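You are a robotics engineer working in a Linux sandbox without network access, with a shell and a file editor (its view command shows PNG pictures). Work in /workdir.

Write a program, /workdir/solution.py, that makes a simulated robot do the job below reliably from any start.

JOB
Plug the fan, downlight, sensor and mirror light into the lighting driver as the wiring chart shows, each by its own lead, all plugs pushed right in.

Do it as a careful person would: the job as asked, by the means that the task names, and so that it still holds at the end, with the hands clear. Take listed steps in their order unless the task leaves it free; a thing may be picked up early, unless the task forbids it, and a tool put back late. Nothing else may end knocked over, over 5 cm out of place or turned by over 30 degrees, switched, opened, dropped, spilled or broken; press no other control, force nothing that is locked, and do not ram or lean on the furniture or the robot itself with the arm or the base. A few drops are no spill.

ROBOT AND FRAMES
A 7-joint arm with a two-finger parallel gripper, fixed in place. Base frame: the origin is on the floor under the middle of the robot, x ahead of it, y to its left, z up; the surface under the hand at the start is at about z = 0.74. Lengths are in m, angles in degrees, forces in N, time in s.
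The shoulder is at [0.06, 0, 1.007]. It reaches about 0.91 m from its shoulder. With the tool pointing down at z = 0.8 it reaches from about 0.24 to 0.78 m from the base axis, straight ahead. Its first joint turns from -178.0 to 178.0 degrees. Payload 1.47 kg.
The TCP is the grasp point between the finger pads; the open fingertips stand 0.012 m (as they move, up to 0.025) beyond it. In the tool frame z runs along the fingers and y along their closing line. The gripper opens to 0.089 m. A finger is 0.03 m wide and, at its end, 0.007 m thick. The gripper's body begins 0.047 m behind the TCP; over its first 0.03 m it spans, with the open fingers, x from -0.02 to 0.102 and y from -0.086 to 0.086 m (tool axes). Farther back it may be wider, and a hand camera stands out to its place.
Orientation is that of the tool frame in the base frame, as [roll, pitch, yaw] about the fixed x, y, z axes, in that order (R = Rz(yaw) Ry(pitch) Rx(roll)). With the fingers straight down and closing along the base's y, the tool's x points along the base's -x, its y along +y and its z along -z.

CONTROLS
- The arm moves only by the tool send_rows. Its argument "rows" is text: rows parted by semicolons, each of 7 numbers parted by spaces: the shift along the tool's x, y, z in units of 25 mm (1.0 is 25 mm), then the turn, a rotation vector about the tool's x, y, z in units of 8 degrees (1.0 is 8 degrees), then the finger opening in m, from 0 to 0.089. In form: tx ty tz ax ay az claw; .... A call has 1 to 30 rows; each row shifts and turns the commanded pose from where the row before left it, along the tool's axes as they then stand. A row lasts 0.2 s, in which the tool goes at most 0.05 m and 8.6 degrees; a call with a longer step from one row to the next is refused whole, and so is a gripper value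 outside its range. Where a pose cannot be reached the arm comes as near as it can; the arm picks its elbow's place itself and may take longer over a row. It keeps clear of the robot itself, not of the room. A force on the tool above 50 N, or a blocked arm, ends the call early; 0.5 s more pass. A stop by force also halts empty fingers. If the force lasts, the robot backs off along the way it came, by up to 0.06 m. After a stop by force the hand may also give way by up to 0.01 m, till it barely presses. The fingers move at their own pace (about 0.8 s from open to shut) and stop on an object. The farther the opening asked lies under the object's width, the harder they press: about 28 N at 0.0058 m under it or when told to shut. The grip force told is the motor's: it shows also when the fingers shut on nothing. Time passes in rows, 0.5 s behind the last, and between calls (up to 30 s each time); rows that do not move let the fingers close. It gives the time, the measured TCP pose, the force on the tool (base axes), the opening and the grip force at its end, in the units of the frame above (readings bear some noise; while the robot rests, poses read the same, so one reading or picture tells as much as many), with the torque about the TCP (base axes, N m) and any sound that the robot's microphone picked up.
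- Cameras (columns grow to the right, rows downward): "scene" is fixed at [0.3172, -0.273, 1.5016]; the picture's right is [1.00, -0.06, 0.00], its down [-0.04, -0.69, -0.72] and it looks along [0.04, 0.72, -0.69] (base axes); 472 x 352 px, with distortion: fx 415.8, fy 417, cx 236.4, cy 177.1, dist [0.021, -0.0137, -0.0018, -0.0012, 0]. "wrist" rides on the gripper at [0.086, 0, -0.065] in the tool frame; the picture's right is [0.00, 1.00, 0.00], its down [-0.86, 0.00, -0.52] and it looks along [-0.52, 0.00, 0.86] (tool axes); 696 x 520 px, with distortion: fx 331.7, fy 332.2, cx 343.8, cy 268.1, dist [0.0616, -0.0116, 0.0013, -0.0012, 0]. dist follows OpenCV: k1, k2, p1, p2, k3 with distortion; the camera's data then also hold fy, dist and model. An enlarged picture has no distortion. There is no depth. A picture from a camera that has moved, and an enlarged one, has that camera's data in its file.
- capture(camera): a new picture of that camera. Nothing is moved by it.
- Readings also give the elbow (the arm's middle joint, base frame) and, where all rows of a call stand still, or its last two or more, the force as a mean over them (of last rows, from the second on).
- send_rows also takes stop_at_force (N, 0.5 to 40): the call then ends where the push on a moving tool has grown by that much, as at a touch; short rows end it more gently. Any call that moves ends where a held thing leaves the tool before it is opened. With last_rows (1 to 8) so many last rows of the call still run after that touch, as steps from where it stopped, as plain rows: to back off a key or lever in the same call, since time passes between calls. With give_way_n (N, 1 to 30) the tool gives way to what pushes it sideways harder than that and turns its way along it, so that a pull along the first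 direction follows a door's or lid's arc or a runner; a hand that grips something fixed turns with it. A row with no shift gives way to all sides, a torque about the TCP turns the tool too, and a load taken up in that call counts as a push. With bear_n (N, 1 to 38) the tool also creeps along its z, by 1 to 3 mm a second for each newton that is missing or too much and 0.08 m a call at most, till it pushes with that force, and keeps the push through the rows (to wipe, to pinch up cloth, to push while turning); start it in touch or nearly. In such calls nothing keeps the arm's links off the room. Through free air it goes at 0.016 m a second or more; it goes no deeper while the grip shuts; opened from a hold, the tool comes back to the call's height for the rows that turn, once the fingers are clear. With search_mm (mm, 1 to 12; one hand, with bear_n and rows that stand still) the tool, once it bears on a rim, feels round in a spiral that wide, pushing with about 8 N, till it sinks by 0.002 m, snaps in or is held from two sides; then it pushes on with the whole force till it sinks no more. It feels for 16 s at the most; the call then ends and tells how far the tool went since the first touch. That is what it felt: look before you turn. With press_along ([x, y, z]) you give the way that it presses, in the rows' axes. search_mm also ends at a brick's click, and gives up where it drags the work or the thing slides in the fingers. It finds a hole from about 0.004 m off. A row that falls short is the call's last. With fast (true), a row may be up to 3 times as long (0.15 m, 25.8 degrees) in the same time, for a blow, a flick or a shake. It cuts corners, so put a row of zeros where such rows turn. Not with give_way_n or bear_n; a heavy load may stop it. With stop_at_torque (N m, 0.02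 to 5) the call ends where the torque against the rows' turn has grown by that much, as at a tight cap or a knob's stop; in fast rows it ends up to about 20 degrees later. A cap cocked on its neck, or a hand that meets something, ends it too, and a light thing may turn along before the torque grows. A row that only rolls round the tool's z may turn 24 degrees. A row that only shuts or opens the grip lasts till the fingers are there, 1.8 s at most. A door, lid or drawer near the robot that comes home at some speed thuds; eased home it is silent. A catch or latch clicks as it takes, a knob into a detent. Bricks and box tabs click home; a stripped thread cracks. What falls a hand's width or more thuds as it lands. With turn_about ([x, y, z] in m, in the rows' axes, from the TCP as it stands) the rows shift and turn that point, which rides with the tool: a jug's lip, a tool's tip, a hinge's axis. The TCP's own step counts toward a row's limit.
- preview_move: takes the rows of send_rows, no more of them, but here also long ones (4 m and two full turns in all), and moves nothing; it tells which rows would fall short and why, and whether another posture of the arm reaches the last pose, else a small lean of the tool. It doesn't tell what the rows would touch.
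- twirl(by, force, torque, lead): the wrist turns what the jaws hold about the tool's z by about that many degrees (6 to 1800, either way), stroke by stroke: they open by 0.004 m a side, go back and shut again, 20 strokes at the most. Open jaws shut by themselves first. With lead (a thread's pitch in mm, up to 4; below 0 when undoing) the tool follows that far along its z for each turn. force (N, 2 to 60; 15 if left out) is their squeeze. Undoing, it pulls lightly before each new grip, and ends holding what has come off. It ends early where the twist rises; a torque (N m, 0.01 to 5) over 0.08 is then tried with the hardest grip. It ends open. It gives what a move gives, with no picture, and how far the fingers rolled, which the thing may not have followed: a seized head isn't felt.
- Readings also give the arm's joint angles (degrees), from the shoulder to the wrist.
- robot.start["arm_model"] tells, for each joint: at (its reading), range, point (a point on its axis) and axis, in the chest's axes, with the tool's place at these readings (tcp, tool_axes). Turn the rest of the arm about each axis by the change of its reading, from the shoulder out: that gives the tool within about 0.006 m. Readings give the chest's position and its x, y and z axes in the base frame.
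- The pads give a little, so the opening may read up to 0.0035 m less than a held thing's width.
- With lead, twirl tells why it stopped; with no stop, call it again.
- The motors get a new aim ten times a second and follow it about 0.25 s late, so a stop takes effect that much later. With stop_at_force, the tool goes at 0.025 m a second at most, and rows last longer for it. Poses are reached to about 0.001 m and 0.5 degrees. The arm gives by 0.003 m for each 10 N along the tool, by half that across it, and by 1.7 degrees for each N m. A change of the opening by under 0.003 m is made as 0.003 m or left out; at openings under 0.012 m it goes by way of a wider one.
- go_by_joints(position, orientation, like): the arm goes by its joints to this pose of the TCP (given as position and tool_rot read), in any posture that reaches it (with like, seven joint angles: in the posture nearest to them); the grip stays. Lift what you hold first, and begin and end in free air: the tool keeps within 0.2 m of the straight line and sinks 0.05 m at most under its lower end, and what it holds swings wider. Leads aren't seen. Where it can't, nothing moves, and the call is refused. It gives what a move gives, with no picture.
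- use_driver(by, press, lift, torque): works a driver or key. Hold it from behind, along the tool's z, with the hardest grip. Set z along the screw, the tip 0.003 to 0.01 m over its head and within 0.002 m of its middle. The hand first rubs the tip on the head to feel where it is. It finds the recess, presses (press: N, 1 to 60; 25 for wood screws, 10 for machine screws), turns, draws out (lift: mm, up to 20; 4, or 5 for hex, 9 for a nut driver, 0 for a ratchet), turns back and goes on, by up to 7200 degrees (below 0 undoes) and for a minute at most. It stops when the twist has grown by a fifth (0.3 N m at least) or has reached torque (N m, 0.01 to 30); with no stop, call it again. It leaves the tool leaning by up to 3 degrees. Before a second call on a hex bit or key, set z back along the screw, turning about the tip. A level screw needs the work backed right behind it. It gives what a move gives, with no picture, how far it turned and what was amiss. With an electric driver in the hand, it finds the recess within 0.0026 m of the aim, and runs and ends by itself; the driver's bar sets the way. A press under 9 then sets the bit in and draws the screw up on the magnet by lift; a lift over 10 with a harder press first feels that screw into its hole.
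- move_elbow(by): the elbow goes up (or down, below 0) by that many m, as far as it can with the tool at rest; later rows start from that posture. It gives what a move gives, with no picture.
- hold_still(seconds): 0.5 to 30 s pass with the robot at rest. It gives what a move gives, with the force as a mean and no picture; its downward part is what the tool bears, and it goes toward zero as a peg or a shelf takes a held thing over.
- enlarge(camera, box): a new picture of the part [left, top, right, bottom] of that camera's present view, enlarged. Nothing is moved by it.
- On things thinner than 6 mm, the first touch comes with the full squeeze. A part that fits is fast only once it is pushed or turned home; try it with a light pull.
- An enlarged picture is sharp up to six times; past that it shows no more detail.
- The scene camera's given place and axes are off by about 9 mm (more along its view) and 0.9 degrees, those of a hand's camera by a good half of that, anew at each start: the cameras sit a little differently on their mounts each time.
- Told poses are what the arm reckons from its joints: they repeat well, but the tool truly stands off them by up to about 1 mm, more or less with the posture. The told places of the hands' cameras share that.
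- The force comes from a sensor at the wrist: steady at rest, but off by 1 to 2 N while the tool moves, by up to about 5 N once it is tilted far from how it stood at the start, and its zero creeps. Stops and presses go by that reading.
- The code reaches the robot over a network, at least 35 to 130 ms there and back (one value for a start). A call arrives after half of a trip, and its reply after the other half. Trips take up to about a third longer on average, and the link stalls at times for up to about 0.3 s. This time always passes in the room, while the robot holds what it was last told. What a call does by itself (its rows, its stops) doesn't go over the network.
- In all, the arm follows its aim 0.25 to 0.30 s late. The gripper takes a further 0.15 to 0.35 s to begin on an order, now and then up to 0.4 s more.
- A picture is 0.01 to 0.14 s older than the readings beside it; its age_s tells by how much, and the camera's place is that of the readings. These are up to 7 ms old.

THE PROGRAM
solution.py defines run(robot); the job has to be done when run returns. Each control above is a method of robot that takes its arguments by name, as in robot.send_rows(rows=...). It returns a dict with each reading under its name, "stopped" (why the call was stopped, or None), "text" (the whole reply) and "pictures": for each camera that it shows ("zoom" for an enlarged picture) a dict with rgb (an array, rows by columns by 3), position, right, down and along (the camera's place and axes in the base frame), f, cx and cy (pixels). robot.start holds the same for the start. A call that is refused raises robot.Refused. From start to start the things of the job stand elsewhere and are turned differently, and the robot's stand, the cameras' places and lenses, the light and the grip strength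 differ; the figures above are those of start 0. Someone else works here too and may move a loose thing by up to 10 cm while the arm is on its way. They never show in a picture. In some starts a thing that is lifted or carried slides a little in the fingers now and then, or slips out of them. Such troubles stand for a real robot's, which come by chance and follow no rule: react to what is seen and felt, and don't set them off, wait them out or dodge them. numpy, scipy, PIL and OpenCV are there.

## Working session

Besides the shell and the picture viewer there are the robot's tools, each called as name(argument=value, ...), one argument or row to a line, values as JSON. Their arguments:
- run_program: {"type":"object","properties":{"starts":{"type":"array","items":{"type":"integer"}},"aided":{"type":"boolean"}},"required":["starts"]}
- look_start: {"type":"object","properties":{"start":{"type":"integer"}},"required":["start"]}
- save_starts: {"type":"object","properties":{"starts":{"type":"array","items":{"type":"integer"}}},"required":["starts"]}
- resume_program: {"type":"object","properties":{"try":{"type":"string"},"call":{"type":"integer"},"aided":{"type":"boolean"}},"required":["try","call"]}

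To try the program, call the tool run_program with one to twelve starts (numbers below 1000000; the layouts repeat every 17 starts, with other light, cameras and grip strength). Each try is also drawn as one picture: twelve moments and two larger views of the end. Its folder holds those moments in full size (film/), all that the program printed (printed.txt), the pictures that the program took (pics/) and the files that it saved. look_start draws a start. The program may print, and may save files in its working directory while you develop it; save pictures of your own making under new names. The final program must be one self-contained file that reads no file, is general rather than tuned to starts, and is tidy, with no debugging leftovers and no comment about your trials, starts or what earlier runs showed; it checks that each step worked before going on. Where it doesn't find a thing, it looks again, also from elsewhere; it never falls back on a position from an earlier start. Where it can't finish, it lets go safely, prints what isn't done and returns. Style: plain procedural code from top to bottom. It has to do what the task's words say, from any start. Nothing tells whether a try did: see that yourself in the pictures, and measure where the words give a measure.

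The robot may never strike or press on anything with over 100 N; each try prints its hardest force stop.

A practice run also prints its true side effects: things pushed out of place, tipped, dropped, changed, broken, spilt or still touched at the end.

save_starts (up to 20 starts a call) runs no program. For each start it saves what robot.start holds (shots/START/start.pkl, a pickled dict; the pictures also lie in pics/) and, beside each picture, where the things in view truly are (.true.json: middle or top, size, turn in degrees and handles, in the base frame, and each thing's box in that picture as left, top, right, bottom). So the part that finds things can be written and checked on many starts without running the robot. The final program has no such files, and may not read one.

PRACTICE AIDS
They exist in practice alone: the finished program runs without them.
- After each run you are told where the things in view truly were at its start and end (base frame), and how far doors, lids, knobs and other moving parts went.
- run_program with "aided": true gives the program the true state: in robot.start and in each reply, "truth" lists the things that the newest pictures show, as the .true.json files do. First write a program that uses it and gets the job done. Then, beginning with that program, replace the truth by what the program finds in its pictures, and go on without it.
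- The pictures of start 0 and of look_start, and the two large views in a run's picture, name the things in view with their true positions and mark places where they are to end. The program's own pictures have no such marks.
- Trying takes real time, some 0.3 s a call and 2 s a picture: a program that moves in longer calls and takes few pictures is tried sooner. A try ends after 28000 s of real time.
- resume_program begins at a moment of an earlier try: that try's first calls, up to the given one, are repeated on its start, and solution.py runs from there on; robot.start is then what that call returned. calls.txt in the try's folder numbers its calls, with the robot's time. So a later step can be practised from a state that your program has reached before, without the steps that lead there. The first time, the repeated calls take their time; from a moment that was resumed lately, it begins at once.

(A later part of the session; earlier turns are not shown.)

View /workdir/view/b.png

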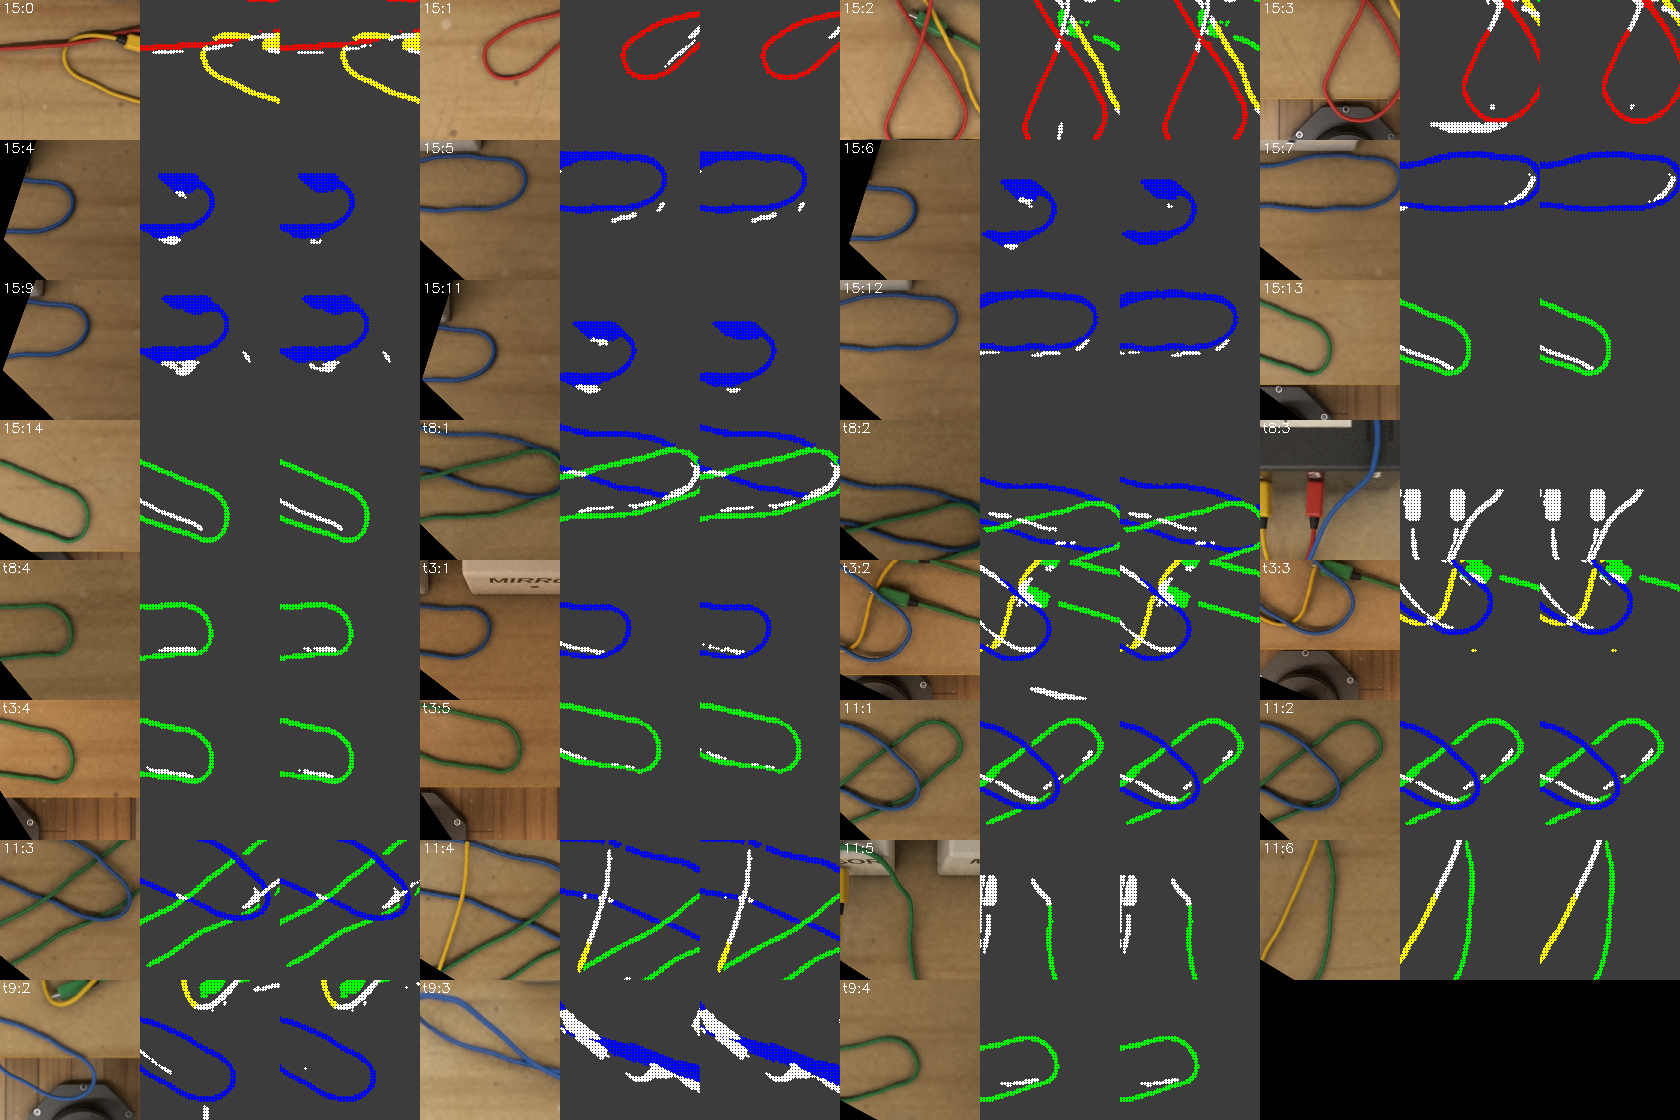

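run_program(
  starts=[14,6,7,13],
  aided=true,
)

```text
start 14: the program ran to its end; ended at 159 s after 76 calls; force stops 0; side effects: none; picture: runs/019_start14/film.png
truly, at the start (base frame, m): blue lead middle [0.519, 0.254, 0.743]; blue plug middle [0.42, 0.363, 0.747], turned -12.0 degrees; blue plug middle [0.457, 0.388, 0.747], turned -35.0 degrees; yellow lead middle [0.157, 0.431, 0.743]; yellow plug middle [0.249, 0.316, 0.747], turned -124.0 degrees; yellow plug middle [0.279, 0.349, 0.747], turned 69.0 degrees; red lead middle [0.227, 0.537, 0.743]; red plug middle [0.338, 0.441, 0.747], turned 54.0 degrees; red plug middle [0.362, 0.478, 0.747], turned 91.0 degrees; green lead middle [0.442, 0.168, 0.743]; green plug middle [0.339, 0.274, 0.747], turned -85.0 degrees; green plug middle [0.375, 0.299, 0.747], turned -135.0 degrees
truly, at the end (base frame, m): blue lead middle [0.519, 0.254, 0.743]; blue plug middle [0.42, 0.363, 0.747], turned -12.0 degrees; green lead middle [0.442, 0.168, 0.743]; green plug middle [0.339, 0.274, 0.747], turned -85.0 degrees; green plug middle [0.375, 0.299, 0.747], turned -135.0 degrees
solution.py:102: RuntimeWarning: overflow encountered in multiply
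  r2 = x * x + y * y
solution.py:103: RuntimeWarning: invalid value encountered in multiply
  gain = 1 + r2 * (k1 + r2 * (k2 + r2 * k3))
solution.py:104: RuntimeWarning: overflow encountered in multiply
  return np.stack([x * gain + 2 * p1 * x * y + p2 * (r2 + 2 * x * x),
solution.py:105: RuntimeWarning: overflow encountered in multiply
  y * gain + 2 * p2 * x * y + p1 * (r2 + 2 * y * y)], -1)
1, in lead_points
    agreed[raised] = (cKDTree(table[lying]).query(behind)[0] > 0.004).any(0)
                      ~~~~~~~~~~~~~~~~~~~~~~~~~~~^^^^^^^^
  File "scipy/spatial/_ckdtree.pyx", line 794, in scipy.spatial._ckdtree.cKDTree.query
ValueError: 'x' must be finite, check for nan or inf values

start 6: the program ran to its end; ended at 87 s after 64 calls; force stops 1, the hardest at 50 N; side effects: none; picture: runs/019_start6/film.png
truly, at the start (base frame, m): blue lead middle [0.508, 0.307, 0.743]; blue plug middle [0.391, 0.396, 0.747], turned -2.0 degrees; blue plug middle [0.422, 0.426, 0.747], turned -25.0 degrees; yellow lead middle [0.204, 0.512, 0.743]; yellow plug middle [0.283, 0.388, 0.747], turned -130.0 degrees; yellow plug middle [0.316, 0.417, 0.747], turned 63.0 degrees; red lead middle [0.251, 0.665, 0.743]; red plug middle [0.309, 0.544, 0.747], turned 24.0 degrees; red plug middle [0.352, 0.553, 0.747], turned 122.0 degrees; green lead middle [0.509, 0.141, 0.743]; green plug middle [0.41, 0.251, 0.747], turned -87.0 degrees; green plug middle [0.447, 0.275, 0.747], turned -137.0 degrees
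truly, at the end (base frame, m): blue lead middle [0.508, 0.307, 0.743]; blue plug middle [0.391, 0.396, 0.747], turned -2.0 degrees; blue plug middle [0.422, 0.426, 0.747], turned -25.0 degrees; yellow lead middle [0.199, 0.513, 0.743]; yellow plug middle [0.278, 0.394, 0.747], turned -54.0 degrees; yellow plug middle [0.316, 0.417, 0.747], turned 131.0 degrees; red lead middle [0.251, 0.665, 0.743]; red plug middle [0.309, 0.544, 0.747], turned 24.0 degrees; red plug middle [0.352, 0.553, 0.747], turned 122.0 degrees; green lead middle [0.509, 0.141, 0.743]; green plug middle [0.41, 0.251, 0.747], turned -87.0 degrees; green plug middle [0.447, 0.275, 0.747], turned -137.0 degrees
solution.py:102: RuntimeWarning: overflow encountered in multiply
  r2 = x * x + y * y
solution.py:103: RuntimeWarning: invalid value encountered in multiply
  gain = 1 + r2 * (k1 + r2 * (k2 + r2 * k3))
solution.py:104: RuntimeWarning: overflow encountered in multiply
  return np.stack([x * gain + 2 * p1 * x * y + p2 * (r2 + 2 * x * x),
solution.py:105: RuntimeWarning: overflow encountered in multiply
  y * gain + 2 * p2 * x * y + p1 * (r2 + 2 * y * y)], -1)
1, in lead_points
    agreed[raised] = (cKDTree(table[lying]).query(behind)[0] > 0.004).any(0)
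                      ~~~~~~~~~~~~~~~~~~~~~~~~~~~^^^^^^^^
  File "scipy/spatial/_ckdtree.pyx", line 794, in scipy.spatial._ckdtree.cKDTree.query
ValueError: 'x' must be finite, check for nan or inf values

start 7: the program ran to its end; ended at 188 s after 77 calls; force stops 0; side effects: none; picture: runs/019_start7/film.png
truly, at the start (base frame, m): blue lead middle [0.427, 0.327, 0.743]; blue plug middle [0.342, 0.446, 0.747], turned 14.0 degrees; blue plug middle [0.38, 0.467, 0.747], turned 95.0 degrees; yellow lead middle [0.133, 0.482, 0.743]; yellow plug middle [0.242, 0.383, 0.747], turned -141.0 degrees; yellow plug middle [0.266, 0.42, 0.747], turned -132.0 degrees; red lead middle [0.199, 0.616, 0.743]; red plug middle [0.297, 0.507, 0.747], turned 47.0 degrees; red plug middle [0.325, 0.541, 0.747], turned 84.0 degrees; green lead middle [0.453, 0.183, 0.743]; green plug middle [0.355, 0.294, 0.747], turned 169.0 degrees; green plug middle [0.39, 0.314, 0.747], turned -76.0 degrees
truly, at the end (base frame, m): blue lead middle [0.427, 0.327, 0.743]; blue plug middle [0.342, 0.446, 0.747], turned 14.0 degrees; blue plug middle [0.38, 0.467, 0.747], turned 95.0 degrees; yellow lead middle [0.167, 0.606, 0.75]; yellow plug middle [0.233, 0.484, 0.747], turned -152.0 degrees; yellow plug middle [0.282, 0.519, 0.76], turned -152.0 degrees; red lead middle [0.2, 0.618, 0.743]; red plug middle [0.298, 0.507, 0.747], turned 115.0 degrees; red plug middle [0.325, 0.541, 0.747], turned -178.0 degrees; green lead middle [0.453, 0.183, 0.743]; green plug middle [0.355, 0.294, 0.747], turned 169.0 degrees; green plug middle [0.39, 0.314, 0.747], turned -76.0 degrees
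solution.py:102: RuntimeWarning: overflow encountered in multiply
  r2 = x * x + y * y
solution.py:103: RuntimeWarning: invalid value encountered in multiply
  gain = 1 + r2 * (k1 + r2 * (k2 + r2 * k3))
solution.py:104: RuntimeWarning: overflow encountered in multiply
  return np.stack([x * gain + 2 * p1 * x * y + p2 * (r2 + 2 * x * x),
solution.py:105: RuntimeWarning: overflow encountered in multiply
  y * gain + 2 * p2 * x * y + p1 * (r2 + 2 * y * y)], -1)
1, in lead_points
    agreed[raised] = (cKDTree(table[lying]).query(behind)[0] > 0.004).any(0)
                      ~~~~~~~~~~~~~~~~~~~~~~~~~~~^^^^^^^^
  File "scipy/spatial/_ckdtree.pyx", line 794, in scipy.spatial._ckdtree.cKDTree.query
ValueError: 'x' must be finite, check for nan or inf values

start 13: the program ran to its end; ended at 167 s after 77 calls; force stops 0; side effects: none; picture: runs/019_start13/film.png
truly, at the start (base frame, m): blue lead middle [0.53, 0.305, 0.743]; blue plug middle [0.445, 0.425, 0.747], turned -19.0 degrees; blue plug middle [0.485, 0.445, 0.747], turned -43.0 degrees; yellow lead middle [0.103, 0.494, 0.74]; yellow plug middle [0.243, 0.448, 0.747], turned -83.0 degrees; yellow plug middle [0.25, 0.491, 0.747], turned -106.0 degrees; red lead middle [0.285, 0.589, 0.743]; red plug middle [0.355, 0.465, 0.747], turned 94.0 degrees; red plug middle [0.394, 0.485, 0.747], turned 124.0 degrees; green lead middle [0.463, 0.2, 0.743]; green plug middle [0.361, 0.306, 0.747], turned -85.0 degrees; green plug middle [0.397, 0.332, 0.747], turned -136.0 degrees
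truly, at the end (base frame, m): blue lead middle [0.53, 0.305, 0.743]; blue plug middle [0.445, 0.425, 0.747], turned -19.0 degrees; blue plug middle [0.485, 0.445, 0.747], turned -43.0 degrees; yellow lead middle [0.163, 0.569, 0.744]; yellow plug middle [0.309, 0.503, 0.747], turned -28.0 degrees; yellow plug middle [0.265, 0.505, 0.747], turned 153.0 degrees; red lead middle [0.285, 0.589, 0.743]; red plug middle [0.359, 0.467, 0.747], turned 141.0 degrees; red plug middle [0.394, 0.485, 0.747], turned 124.0 degrees; green lead middle [0.463, 0.2, 0.743]; green plug middle [0.361, 0.306, 0.747], turned -85.0 degrees; green plug middle [0.397, 0.332, 0.747], turned -136.0 degrees
solution.py:102: RuntimeWarning: overflow encountered in multiply
  r2 = x * x + y * y
solution.py:103: RuntimeWarning: invalid value encountered in multiply
  gain = 1 + r2 * (k1 + r2 * (k2 + r2 * k3))
solution.py:104: RuntimeWarning: overflow encountered in multiply
  return np.stack([x * gain + 2 * p1 * x * y + p2 * (r2 + 2 * x * x),
solution.py:105: RuntimeWarning: overflow encountered in multiply
  y * gain + 2 * p2 * x * y + p1 * (r2 + 2 * y * y)], -1)
1, in lead_points
    agreed[raised] = (cKDTree(table[lying]).query(behind)[0] > 0.004).any(0)
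                      ~~~~~~~~~~~~~~~~~~~~~~~~~~~^^^^^^^^
  File "scipy/spatial/_ckdtree.pyx", line 794, in scipy.spatial._ckdtree.cKDTree.query
ValueError: 'x' must be finite, check for nan or inf values
```

```bash
cd /workdir && ls && ls src dev && wc -l src/*.py && cat src/00_head.py src/10_camera.py src/15_colour.py src/20_motion.py
```

```text
__pycache__
dev
pics
runs
shots
solution.py
src
src_014
src_016
start0
view
dev:
J.pkl
ba0.py
build.sh
col0.py
common.py
edit.py
geo.py
head.py
lib.py
maps.py
plug0.py
run_collect.py
run_naive.py
run_r1.py
run_reach.py
run_survey.py
steps.py
t_bright.py
t_chart.py
t_close.py
t_close2.py
t_cross.py
t_driver.py
t_geo.py
t_ghost.py
t_hand.py
t_hover.py
t_layouts.py
t_mask.py
t_nose.py
t_plan.py
t_replay.py
t_scene.py
t_share.py
x5.pkl
x_creep.py
x_lift.py
x_slide.py

src:
00_head.py
10_camera.py
15_colour.py
20_motion.py
30_driver.py
31_sockets.py
40_chart.py
45_survey.py
50_leads.py
60_grasp.py
70_act.py
80_plan.py
90_run.py
   62 src/00_head.py
   90 src/10_camera.py
   31 src/15_colour.py
  125 src/20_motion.py
   47 src/30_driver.py
   77 src/31_sockets.py
   72 src/40_chart.py
   31 src/45_survey.py
  219 src/50_leads.py
  235 src/60_grasp.py
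  184 src/70_act.py
   79 src/80_plan.py
   24 src/90_run.py
 1276 total
"""Wire four fittings to the lighting driver, each by the lead that the wiring chart names.

Most of the work is done in the row's frame: its origin is on the table under the middle of the driver's
front, x points into the sockets, y to the left along the row of boxes, and z up. A plug is held from
above with its pin along the tool's -x, so that the hand camera looks over it at the socket.
"""
import itertools

import cv2
import numpy as np
from scipy import ndimage
from scipy.optimize import least_squares, linear_sum_assignment
from scipy.sparse.csgraph import dijkstra, minimum_spanning_tree
from scipy.spatial import cKDTree
from scipy.spatial.transform import Rotation

# The robot and the parts (m).
TABLE_Z = 0.74
TABLE_FRONT = -0.264
SHOULDER = np.array([0.06, 0.0, 1.007])
WIDE_OPEN = 0.089
AJAR = 0.024
FINGERTIP = 0.025                       # beyond the TCP, with the fingers nearly shut
BOX_HEIGHT = 0.070
CARRY_HEIGHT = 0.10
TRAVEL_HEIGHT = 0.15
SWING_HEIGHT = 0.25
TOUCH_FORCE, SNAG_FORCE, PUSH_FORCE = 4, 6, 24
MOST_STEPS = 26
MOST_STRAIN = 55
SOCKET_HEIGHT = 0.036
SOCKET_RADIUS = 0.0036
DRIVER_TOP = (0.095, 0.185)
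DRIVER_LABEL = (0.041, 0.100)
PLUG_HALF = np.array([0.015, 0.007, 0.007])
PLUG_ROUNDING = 0.003
PIN_LENGTH = 0.010
CABLE_WIDTH = 0.004
LEAD_LENGTH = 0.535                     # between the middles of its plugs

# What a pixel shows. A lead's hue is log(red / green) and log(blue / green), less those of the table.
BLUE, YELLOW, RED, GREEN, DARK, BARE, HIDDEN, WANTED = range(8)
NAMES = {BLUE: "blue", YELLOW: "yellow", RED: "red", GREEN: "green"}
HUES = {BLUE: (-0.63, 0.85), YELLOW: (0.03, -0.92), RED: (0.87, 0.14), GREEN: (-0.85, -0.17)}
DIMMEST = {BLUE: 0.30, YELLOW: 0.55, RED: 0.42, GREEN: 0.27}        # anything dimmer is its glow or its reflection

BASE_FRAME = (np.zeros(3), np.eye(3))
FINGERS_DOWN = np.diag([-1.0, 1.0, -1.0])



# Where the hand camera stands to measure the sockets: x, y, z, and the tool's heading and pitch.
SOCKET_VIEWS = ((-0.09, 0.36, 0.19, -55, 0), (-0.16, 0.28, 0.15, 10, 25), (-0.14, 0.22, 0.18, 30, 5),
                (-0.16, 0.12, 0.15, 0, 25), (-0.16, -0.02, 0.15, -10, 25), (-0.09, 0.0, 0.19, -65, 0),
                (-0.16, -0.15, 0.15, -20, 25), (-0.16, -0.28, 0.15, -25, 25), (-0.10, -0.22, 0.19, -70, 0))

# The hand as blocks, each from some height over the fingertips on: that height, its least and greatest tool x,
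# and how far it stands out beyond a finger's pad.
FINGER_WIDTH, FINGER_END = 0.030, 0.007
HAND = ((0.0, -0.015, 0.015, 0.007), (0.016, -0.015, 0.015, 0.014), (0.043, -0.017, 0.017, 0.021),
        (0.051, -0.019, 0.019, 0.027), (0.057, -0.020, 0.020, 0.033), (0.062, -0.020, 0.020, 0.043),
        (0.066, -0.020, 0.020, 0.051), (0.071, -0.022, 0.103, 0.040), (0.095, -0.040, 0.103, 0.051))
# ---------------------------------------------------------------- camera geometry

def unit(v):
    v = np.asarray(v, float)
    return v / np.maximum(np.linalg.norm(v, axis=-1, keepdims=True), 1e-12)


def level(heading):
    """The level unit vector of a heading in degrees."""
    return np.array([np.cos(np.radians(heading)), np.sin(np.radians(heading)), 0.0])


def bearing(v):
    return float(np.degrees(np.arctan2(v[1], v[0])))


def wrap(angle):
    return (angle + 180.0) % 360.0 - 180.0


def as_view(picture, frame, mount):
    """A picture with its camera put into the given frame and corrected by the mount's error."""
    origin, basis = frame
    axes = np.array([picture["right"], picture["down"], picture["along"]], float)
    left, _, right = np.linalg.svd(axes)
    axes = left @ right @ basis
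    eye = (np.asarray(picture["position"], float) - origin) @ basis + mount[:3] @ axes
    return {"told": picture, "rgb": np.asarray(picture["rgb"])[..., :3], "eye": eye,
            "axes": Rotation.from_rotvec(mount[3:]).as_matrix() @ axes,
            "focus": np.array([picture["f"], picture.get("fy", picture["f"])], float),
            "centre": np.array([picture["cx"], picture["cy"]], float),
            "dist": np.asarray(picture.get("dist", np.zeros(5)), float)}


def distort(xy, dist):
    k1, k2, p1, p2, k3 = dist
    x, y = xy[..., 0], xy[..., 1]
    r2 = x * x + y * y
    gain = 1 + r2 * (k1 + r2 * (k2 + r2 * k3))
    return np.stack([x * gain + 2 * p1 * x * y + p2 * (r2 + 2 * x * x),
                     y * gain + 2 * p2 * x * y + p1 * (r2 + 2 * y * y)], -1)


def project(view, points):
    """The pixels of points; those behind or far beside the camera land outside the picture."""
    local = (np.asarray(points, float) - view["eye"]) @ view["axes"].T
    xy = local[..., :2] / np.maximum(local[..., 2:], 1e-6)
    far = (xy ** 2).sum(-1, keepdims=True) > 2.5
    return np.where(far, -1000.0, distort(np.where(far, 0.0, xy), view["dist"]) * view["focus"] + view["centre"])


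def rays(view, pixels):
    seen = (np.asarray(pixels, float) - view["centre"]) / view["focus"]
    xy = seen
    for _ in range(8):
        xy = xy + seen - distort(xy, view["dist"])
    return unit(np.concatenate([xy, np.ones_like(xy[..., :1])], -1) @ view["axes"])


def on_plane(view, pixels, axis, value):
    """Where the pixels' rays meet the plane on which the given coordinate has the given value."""
    ray = rays(view, pixels)
    return view["eye"] + ray * ((value - view["eye"][axis]) / ray[..., axis])[..., None]


def grid(corner, across, down, columns, rows):
    """The points of a flat grid, as an array of rows by columns by 3."""
    i, j = np.meshgrid(np.arange(columns), np.arange(rows))
    return np.asarray(corner, float) + i[..., None] * np.asarray(across) + j[..., None] * np.asarray(down)


def sample(view, image, points):
    """The image's values at the points, and which of the points are in the picture."""
    uv = project(view, points).astype(np.float32)
    height, width = image.shape[:2]
    inside = (uv[..., 0] >= 0) & (uv[..., 1] >= 0) & (uv[..., 0] <= width - 1) & (uv[..., 1] <= height - 1)
    if image.ndim == 3:
        return cv2.remap(image, uv[..., 0], uv[..., 1], cv2.INTER_LINEAR), inside
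    return ndimage.map_coordinates(image, [uv[..., 1], uv[..., 0]], np.float32, order=1), inside


def grey(view):
    return view["rgb"].astype(np.float32).mean(2)


def disc(diameter):
    size = max(1, int(round(diameter))) | 1
    return cv2.getStructuringElement(cv2.MORPH_ELLIPSE, (size, size))


def chroma(rgb):
    """log(red / green) and log(blue / green): the same in light and shade."""
    smooth = cv2.GaussianBlur(rgb.astype(np.float32), (0, 0), 0.8) + 4
    return np.log(smooth[..., [0, 2]] / smooth[..., 1:2])


def colours_in(job, view):
    """The picture with each pixel marked as a lead's colour, as DARK, or as BARE."""
    if "colours" not in view:
        tint = chroma(view["rgb"]) - job["table_colour"]
        brightness = cv2.GaussianBlur(view["rgb"].max(2).astype(np.float32), (0, 0), 0.8)
        brightness /= np.percentile(brightness, 70)
        marks = np.where(brightness < 0.33, DARK, BARE).astype(np.uint8)
        for colour, hue in HUES.items():
            hue = np.array(hue, np.float32) / np.dot(hue, hue)
            toward, aside = tint @ hue, np.abs(tint[..., 0] * hue[1] - tint[..., 1] * hue[0])
            palest = np.where((brightness > 1.15) & (colour == YELLOW), 0.38, 0.5)
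            marks[(toward > palest) & (aside < 0.45 * toward) & (brightness > DIMMEST[colour])] = colour
        view["colours"] = marks
    return view["colours"]


def colours_at(job, view, points, marks=None):
    """The marks of the points in the hand camera's picture; HIDDEN outside it and behind the fingers."""
    marks = colours_in(job, view) if marks is None else marks
    uv = np.rint(project(view, points)).astype(int)
    inside = ((uv >= 0) & (uv < marks.shape[::-1])).all(-1)
    local = (points - view["eye"]) @ view["axes"].T
    across, down = local[..., 0] / local[..., 2], local[..., 1] / local[..., 2]
    seen = inside & ((down < 0.085) | (np.abs(across) > 0.14 + 0.72 * down))
    return np.where(seen, marks[uv[..., 1] * seen, uv[..., 0] * seen], HIDDEN).astype(np.uint8)
# ---------------------------------------------------------------- moving and looking

def tool_axes(heading, pitch=0.0, roll=0.0):
    """The tool's axes: its -x has that heading, pitch swings the fingers ahead, roll swings them to the left."""
    return Rotation.from_euler("ZXY", [heading, roll, -pitch], degrees=True).as_matrix() @ FINGERS_DOWN


def shoulder(job):
    origin, basis = job["frame"]
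    return (SHOULDER - origin) @ basis


def azimuth(job, point):
    """The heading from the shoulder to a point."""
    return bearing(point - shoulder(job))


def tool_pose(job):
    """The TCP and the tool's heading, pitch and roll. The heading counts the wrist's whole turns."""
    origin, basis = job["frame"]
    reading = job["reading"]
    position = (np.array(reading["position"], float) - origin) @ basis
    axes = basis.T @ Rotation.from_euler("xyz", reading["tool_rot"], degrees=True).as_matrix()
    heading, roll, pitch = Rotation.from_matrix(axes @ FINGERS_DOWN).as_euler("ZXY", degrees=True)
    by_wrist = azimuth(job, position) - 180.0 - reading["joint angles"][6]
    return position, np.array([by_wrist + wrap(heading - by_wrist), -pitch, roll])


def rows_between(job, start, end, step, turn_step):
    """The rows of a straight move from one position and set of angles to another."""
    shift, turn = np.subtract(end[0], start[0]), np.subtract(end[1], start[1])
    count = int(np.ceil(max(np.linalg.norm(shift) / step, np.abs(turn).sum() / turn_step, 1.0)))
    axes = [tool_axes(*(start[1] + turn * k / count)) for k in range(count + 1)]
    return [[*(shift / count @ a / 0.025), *(Rotation.from_matrix(a.T @ b).as_rotvec(degrees=True) / 8.0), job["claw"]]
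            for a, b in zip(axes, axes[1:])]


def as_text(rows):
    return "; ".join(" ".join(f"{value:.5f}" for value in row) for row in rows)


def send(job, rows, **options):
    job["reading"] = job["robot"].send_rows(rows=as_text(rows), **options)
    job["heard"] += str(job["reading"].get("heard", ""))
    return job["reading"]


def move(job, position, angles=None, step=0.04, **options):
    """Go in a straight line to a position and to a heading, pitch and roll. Tells whether the tool got there."""
    start = tool_pose(job)
    angles = start[1] if angles is None else angles
    rows = rows_between(job, start, (position, angles), step, 8.0)
    for first in range(0, len(rows), 30):
        reading = send(job, rows[first:first + 30], **options)
        if reading["stopped"] or "out of reach" in reading["text"]:
            break
    reached, reached_angles = tool_pose(job)
    say_move(job, position, angles, options)
    return (not reading["stopped"] and np.linalg.norm(reached - position) < 0.004
            and np.abs(reached_angles - angles).max() < 3.0)


def facing(job, point):
    """The heading nearest to the boxes' that the wrist can take over that point."""
    return min(azimuth(job, point) - 10.0, 0.0)


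def unwind(job, position):
    """If the elbow has swung aside or the wrist is wound up, go up, and by the joints to a plain posture over that place."""
    origin, basis = job["frame"]
    (start, angles), joints, heading = tool_pose(job), job["reading"]["joint angles"], facing(job, position)
    if abs(joints[0] - bearing(job["reading"]["position"] - SHOULDER)) < 45 and abs(angles[0] - heading) < 120:
        return
    move(job, [min(start[0], -0.12), start[1], max(start[2], SWING_HEIGHT)])
    place = origin + basis @ [position[0], position[1], max(position[2], SWING_HEIGHT)]
    like = [bearing(place - SHOULDER), 20, 0, 100, 0, 60, azimuth(job, position) - 180 - heading]
    orientation = Rotation.from_matrix(basis @ tool_axes(heading)).as_euler("xyz", degrees=True)
    try:
        if tool_pose(job)[0][2] > SWING_HEIGHT - 0.04:
            job["reading"] = job["robot"].go_by_joints(position=place.tolist(), orientation=orientation.tolist(), like=like)
    except job["robot"].Refused as refusal:
        print("The arm keeps its posture:", refusal)


def within_reach(job, poses):
    """Whether the arm could go through these poses from where it stands."""
    poses = [tool_pose(job)] + list(poses)
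    rows = [row for a, b in zip(poses, poses[1:]) for row in rows_between(job, a, b, 0.25, 45.0)]
    return "short" not in job["robot"].preview_move(rows=as_text(rows))["text"]


def set_claw(job, opening):
    """Open or shut the fingers; gives the width that they came to."""
    job["claw"] = opening
    return send(job, [[0, 0, 0, 0, 0, 0, opening]])["grip_width"]


def look(job, camera="wrist", box=None):
    if box is None:
        picture = job["robot"].capture(camera=camera)["pictures"][camera]
    else:
        picture = job["robot"].enlarge(camera=camera, box=[int(v) for v in box])["pictures"]["zoom"]
    return as_view(picture, job["frame"], job["mount"] if camera == "wrist" else np.zeros(6))


def look_from(job, eye, angles):
    """Put the hand camera at that place, with the tool at those angles, and take a picture."""
    move(job, np.asarray(eye, float) - tool_axes(*angles) @ job["eye"], angles)
    return look(job)


def close_up(job, view, target, size):
    """The part of the hand camera's view that shows that much around the target, enlarged."""
    height, width = view["rgb"].shape[:2]
    half = np.array([width / height, 1.0]) * view["focus"][0] * size / 2 / np.linalg.norm(target - view["eye"])
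    half = np.minimum(half, [width / 2, height / 2])
    middle = np.clip(project(view, target), half, [width, height] - half)
    return look(job, box=[*(middle - half), *(middle + half)])


def look_at(job, target, eye):
    """A picture from that place, with the target clear of the fingers."""
    heading = min(facing(job, target), facing(job, eye))
    pitch = 0.7 * np.degrees(np.arctan2(np.subtract(target, eye) @ level(heading), eye[2] - target[2])) - 12.0
    return look_from(job, eye, (heading, pitch, 0.0))
```

```bash
cd /workdir && cat src/50_leads.py
```

```text
# ---------------------------------------------------------------- the leads and their plugs

def plug_axes(angles):
    """A plug's axes, x toward its pin, from its heading, its pin's rise and its roll in degrees."""
    return Rotation.from_euler("ZYX", [angles[0], -angles[1], angles[2]], degrees=True).as_matrix()


def table_map(job, views, points):
    """The marks of a flat grid of points, each from the view that sees it most nearly from above."""
    marks, nearest = np.full(points.shape[:2], HIDDEN, np.uint8), np.full(points.shape[:2], np.inf)
    for view in views:
        shown = colours_in(job, view).copy()
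        for socket in job["sockets"]:
            if socket["plugged"]:
                corners = socket["at"] + np.array(list(itertools.product((0.0, -0.032), (-0.009, 0.009), (-0.009, 0.009))))
                cv2.fillConvexPoly(shown, cv2.convexHull(np.int32(project(view, corners))), DARK)
        seen = colours_at(job, view, points, shown)
        seen[(points[..., 0] > 0.002) & (np.abs(points[..., 1]) < DRIVER_TOP[1] / 2 + 0.01)] = HIDDEN
        distance = np.where(seen == HIDDEN, np.inf, np.linalg.norm(points - view["eye"], axis=-1))
        marks, nearest = np.where(distance < nearest, seen, marks), np.minimum(distance, nearest)
    return marks


def plugs_on_map(marks, points, colour):
    """The middles and headings (either way round) of the patches of that colour that are too wide for cable."""
    step = np.linalg.norm(points[0, 1] - points[0, 0])
    own = np.uint8(marks == colour)
    crossed = cv2.morphologyEx(own, cv2.MORPH_CLOSE, disc(0.009 / step)) & (marks < DARK)
    count, patches = cv2.connectedComponents(cv2.morphologyEx(own | crossed, cv2.MORPH_OPEN, disc(0.011 / step)))
    plugs = []
    for k in range(1, count):
        patch = points[patches == k]
        middle = patch.mean(0)
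        if (own[patches == k]).sum() * step ** 2 > 0.00017:
            plugs.append((len(patch), middle, bearing(np.linalg.svd(patch - middle, full_matrices=False)[2][0])))
    return [plug[1:] for plug in sorted(plugs, key=lambda plug: -plug[0])]


def outline(view, at, angles):
    """Points evenly spread along the outline of a plug's body, as the camera sees it."""
    axes, sight = plug_axes(angles), unit(at - view["eye"])
    first = unit(np.cross(sight, axes[:, 0] + 0.01 * axes[:, 1]))
    turn = np.linspace(0, 2 * np.pi, 97)[:, None] + 0.01
    normals = np.cos(turn) * first + np.sin(turn) * np.cross(sight, first)
    for _ in range(2):
        rim = at + np.tanh(40 * normals @ axes) * (PLUG_HALF - PLUG_ROUNDING) @ axes.T + PLUG_ROUNDING * normals
        seen = unit(rim - view["eye"])
        normals = unit(normals - seen * (normals * seen).sum(-1, keepdims=True))
    pixels = project(view, rim)
    along = np.concatenate([[0], np.cumsum(np.linalg.norm(np.diff(pixels, axis=0), axis=1))])
    even = np.linspace(0, along[-1], 60, endpoint=False)
    return np.stack([np.interp(even, along, pixels[:, k]) for k in (0, 1)], -1)


def edge_distances(job, view, colour, at):
    """For each pixel, how far it lies outside that colour's edge, in mm at the plug."""
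    marks = colours_in(job, view)
    scale = 1000 * np.linalg.norm(at - view["eye"]) / view["focus"][0]
    own = cv2.morphologyEx(np.uint8(marks == colour), cv2.MORPH_CLOSE, disc(2.0 / scale))
    own = cv2.morphologyEx(own, cv2.MORPH_OPEN, disc(4.5 / scale))
    outside, inside = (cv2.distanceTransform(mask, cv2.DIST_L2, cv2.DIST_MASK_PRECISE) for mask in (1 - own, own))
    return cv2.GaussianBlur(np.minimum(outside, 1000) - inside + own - 0.5, (0, 0), 0.7) * scale


def fit_plug(job, views, colour, at, angles):
    """Fit a plug's body to that colour's edges in the views. Its "fit" is the share of its outline that lies on them."""
    edges = [edge_distances(job, view, colour, at) for view in views]

    def misses(x):
        return np.concatenate([ndimage.map_coordinates(edge, outline(view, x[:3], x[3:]).T[::-1], order=1, mode="nearest")
                               for view, edge in zip(views, edges)])

    x = np.concatenate([at, angles])
    for tolerance in (2.0, 0.4):
        x = least_squares(lambda x: np.append(misses(x), x[4:] / 60), x, x_scale=[0.001] * 3 + [3.0] * 3,
                          loss="cauchy", f_scale=tolerance, max_nfev=25).x
    return {"colour": colour, "at": x[:3], "angles": x[3:], "fit": np.mean(np.abs(misses(x)) < 1.0)}


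def turn_pin_ahead(job, views, plug):
    """Turn the plug's angles round if its black boot and its cable lie ahead of it."""
    axes, votes = plug_axes(plug["angles"]), 0.0
    for side in (1, -1):
        boot, cable = (plug["at"] + grid([side * start, -0.002, 0], [side * 0.001, 0, 0], [0, 0.001, 0], 7, 5) @ axes.T
                       for start in (0.017, 0.028))
        for view in views:
            votes += side * (np.mean(colours_at(job, view, boot) == DARK) + np.mean(colours_at(job, view, cable) == plug["colour"]))
    if votes > 0:
        plug["angles"] = np.array([plug["angles"][0] + 180, -plug["angles"][1], -plug["angles"][2]])
    plug["angles"][0] = wrap(plug["angles"][0])


def lead_points(job, views, middle, reach):
    """The leads near there, at the heights on which the views agree, as rows of x, y, z and colour.

    A raised point is left out if each view has cable on the table behind it: two legs side by side give such ghosts."""
    step = 0.0015
    across = np.arange(-reach, reach, step)
    points = np.stack(np.meshgrid(middle[0] + across, middle[1] + across, np.arange(-0.0085, 0.07, step)), -1)
    table = grid([middle[0] - 0.18, middle[1] - 0.18, CABLE_WIDTH / 2], [step, 0, 0], [0, step, 0], 240, 240)
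    seen, seen_on_table = (np.stack([colours_at(job, view, where) for view in views]) for where in (points, table))
    found = []
    for colour in HUES:
        agreed, lying = (np.isin(marks, (colour, HIDDEN)).all(0) & ((marks == colour).sum(0) >= 2) for marks in (seen, seen_on_table))
        agreed &= (seen[-1] == colour) & (points[..., 0] < 0)
        raised = agreed & (points[..., 2] > 0.018)
        behind = [on_plane(view, project(view, points[raised]), 2, CABLE_WIDTH / 2) for view in views]
        agreed[raised] = (cKDTree(table[lying]).query(behind)[0] > 0.004).any(0)
        support = ndimage.gaussian_filter(agreed.astype(np.float32), (1.7, 1.7, 1.3))
        best = points[agreed & (support == support.max(2, keepdims=True)) & (support > 0.06)]
        found.append(np.column_stack([best, np.full(len(best), colour)]))
    return np.concatenate(found)


def seat(socket):
    """Where the middle of a plug's body is when it is right in."""
    return socket["at"] - [PLUG_HALF[0], 0, 0]


def looks_seated(job, socket, views):
    """Whether the views show a plug's body right up to the socket."""
    nose = grid(socket["at"] + [-0.0045, -0.002, PLUG_HALF[2]], [-0.001, 0, 0], [0, 0.002, 0], 2, 3)
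    marks = np.array([colours_at(job, view, nose) for view in views])
    return np.sum(marks < DARK) > np.sum((marks == DARK) | (marks == BARE))


def look_over_table(job):
    """Map the table in front of the boxes, and see whether the plugs that were put in are still right in."""
    stops = np.array([0.27, 0.09, -0.09, -0.29])[::1 if tool_pose(job)[0][1] > 0 else -1]
    unwind(job, np.array([-0.14, stops[0] * 0.6, 0.3]))
    views = [look_at(job, np.array([-0.14, y, 0.0]), np.array([-0.2, y, 0.38])) for y in stops]
    for socket in job["sockets"]:
        if socket["plugged"] and not looks_seated(job, socket, views):
            socket["plugged"] = looks_seated(job, socket, look_closely(job, seat(socket))[1])
            say("doubted", socket["at"] * 1000, socket["plugged"])
    points = grid([0.04, 0.55, PLUG_HALF[2]], [0, -0.001, 0], [-0.001, 0, 0], 1100, 345)
    read_map(job, table_map(job, views, points), points)
    say("map", sum(e["kind"] == "map" for e in LOG), "t", round(job["reading"]["time_s"]), "in", sum(s["plugged"] for s in job["sockets"]))
    note(job, "map", views=[v["told"] for v in views], marks=table_map(job, views, points))


def look_closely(job, spot):
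    """Three views of a spot, the last from nearly straight above, and the same three enlarged."""
    x, y, _ = spot - level(azimuth(job, spot)) * max(np.linalg.norm((spot - shoulder(job))[:2]) - 0.61, 0)
    side = 0.1 if tool_pose(job)[0][1] > y else -0.1
    eyes = ([x - 0.11, y + side, 0.19], [x - 0.11, y - side, 0.19], [min(x, -0.05), y, 0.23])
    views, enlarged, above = [], [], np.array([np.clip(x, -0.16, -0.12), y, SWING_HEIGHT])
    unwind(job, above)
    for eye in eyes:
        views.append(look_at(job, spot, np.array(eye)))
        enlarged.append(close_up(job, views[-1], spot, 0.08))
    unwind(job, above)
    return views, enlarged


def pins_and_boots(job, view, spot):
    """Points on both ends of the plugs that lie beside the spot, as rows of x, y, z and DARK."""
    points = grid(spot + [0.08, 0.08, 0], [0, -0.001, 0], [-0.001, 0, 0], 160, 160)
    marks, found = table_map(job, [view], points), [np.zeros((0, 3))]
    for colour in HUES:
        for middle, heading in plugs_on_map(marks, points, colour):
            for ahead in (level(heading), -level(heading)) if np.linalg.norm(middle - spot) > 0.009 else ():
                aside = 0.002 * np.cross(ahead, [0, 0, 1])
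                found.append(grid(middle + 0.016 * ahead - aside + [0, 0, 0.003], 0.0015 * ahead, aside, 7, 3).reshape(-1, 3))
    return np.pad(np.concatenate(found), ((0, 0), (0, 1)), constant_values=DARK)


def measure_plug(job, views, enlarged, colour, spot):
    """The pose of that colour's plug at the spot; None if there is none or it can't be made out."""
    points = grid(spot + [0.04, 0.04, 0], [0, -0.001, 0], [-0.001, 0, 0], 80, 80)
    patches = plugs_on_map(table_map(job, views[-1:], points), points, colour)
    if not patches:
        return None
    middle, heading = min(patches, key=lambda patch: np.linalg.norm(patch[0] - spot))
    for rise, aside, swing in ((0, 0, 0), (0.01, 0, 0), (0, 0, 90), (0.022, 0, 0), (0, 0.008, 0), (0, -0.008, 0)):
        plug = fit_plug(job, enlarged, colour, middle + [0, 0, rise] + aside * level(heading + 90), [heading + swing, 0, 0])
        if plug["fit"] > 0.6:
            turn_pin_ahead(job, views, plug)
            if plug["at"][2] < PLUG_HALF[2] + 0.0013 and abs(plug["angles"][1]) < 6:
                plug["at"][2], plug["angles"][1] = PLUG_HALF[2], 0.0
            return plug
    return None


def empty_sockets(job, colour):
    return [socket for socket in job["wiring"][colour] if not socket["plugged"]]


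def filled_seats(job, colour):
    return [seat(socket) for socket in job["wiring"][colour] if socket["plugged"]]


def along_cable(points, source):
    """How far along their lead the points are from the source; stretches that are covered are bridged."""
    tree = cKDTree(points[:, :2])
    links = minimum_spanning_tree(tree.sparse_distance_matrix(tree, 0.09)).maximum(tree.sparse_distance_matrix(tree, 0.007))
    gap, nearest = tree.query(source[:2])
    return gap + dijkstra(links, directed=False, indices=nearest)


def read_map(job, marks, points):
    """Note the leads' points on the map, as rows of x, y, z and colour, and for each lead: its loose plugs, the one
    farthest from the boxes first, its cable, and how far along it each point is from the nearest loose plug."""
    shown = (marks < DARK)[::2, ::2]
    job["points"], job["leads"] = np.column_stack([points[::2, ::2][shown], marks[::2, ::2][shown]]), {}
    for colour in job["wiring"]:
        cable, seats = job["points"][job["points"][:, 3] == colour, :3], filled_seats(job, colour)
        spots = [middle for middle, _ in plugs_on_map(marks, points, colour) if middle[0] > TABLE_FRONT - 0.005]
        spots = sorted(spots[:2 - len(seats)], key=lambda spot: spot[0])
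        if not len(cable):
            lengths = np.zeros(0)
        elif spots:
            lengths = np.min([along_cable(cable, spot) for spot in spots], 0)
        elif seats:
            lengths = LEAD_LENGTH - along_cable(cable, seats[0])
        else:
            lengths = along_cable(cable, cable[np.nan_to_num(along_cable(cable, cable.mean(0)), posinf=0).argmax()])
        lengths = lengths if seats else np.minimum(lengths, LEAD_LENGTH - lengths)
        job["leads"][colour] = {"spots": spots, "cable": cable[np.isfinite(lengths)], "lengths": lengths[np.isfinite(lengths)]}
```

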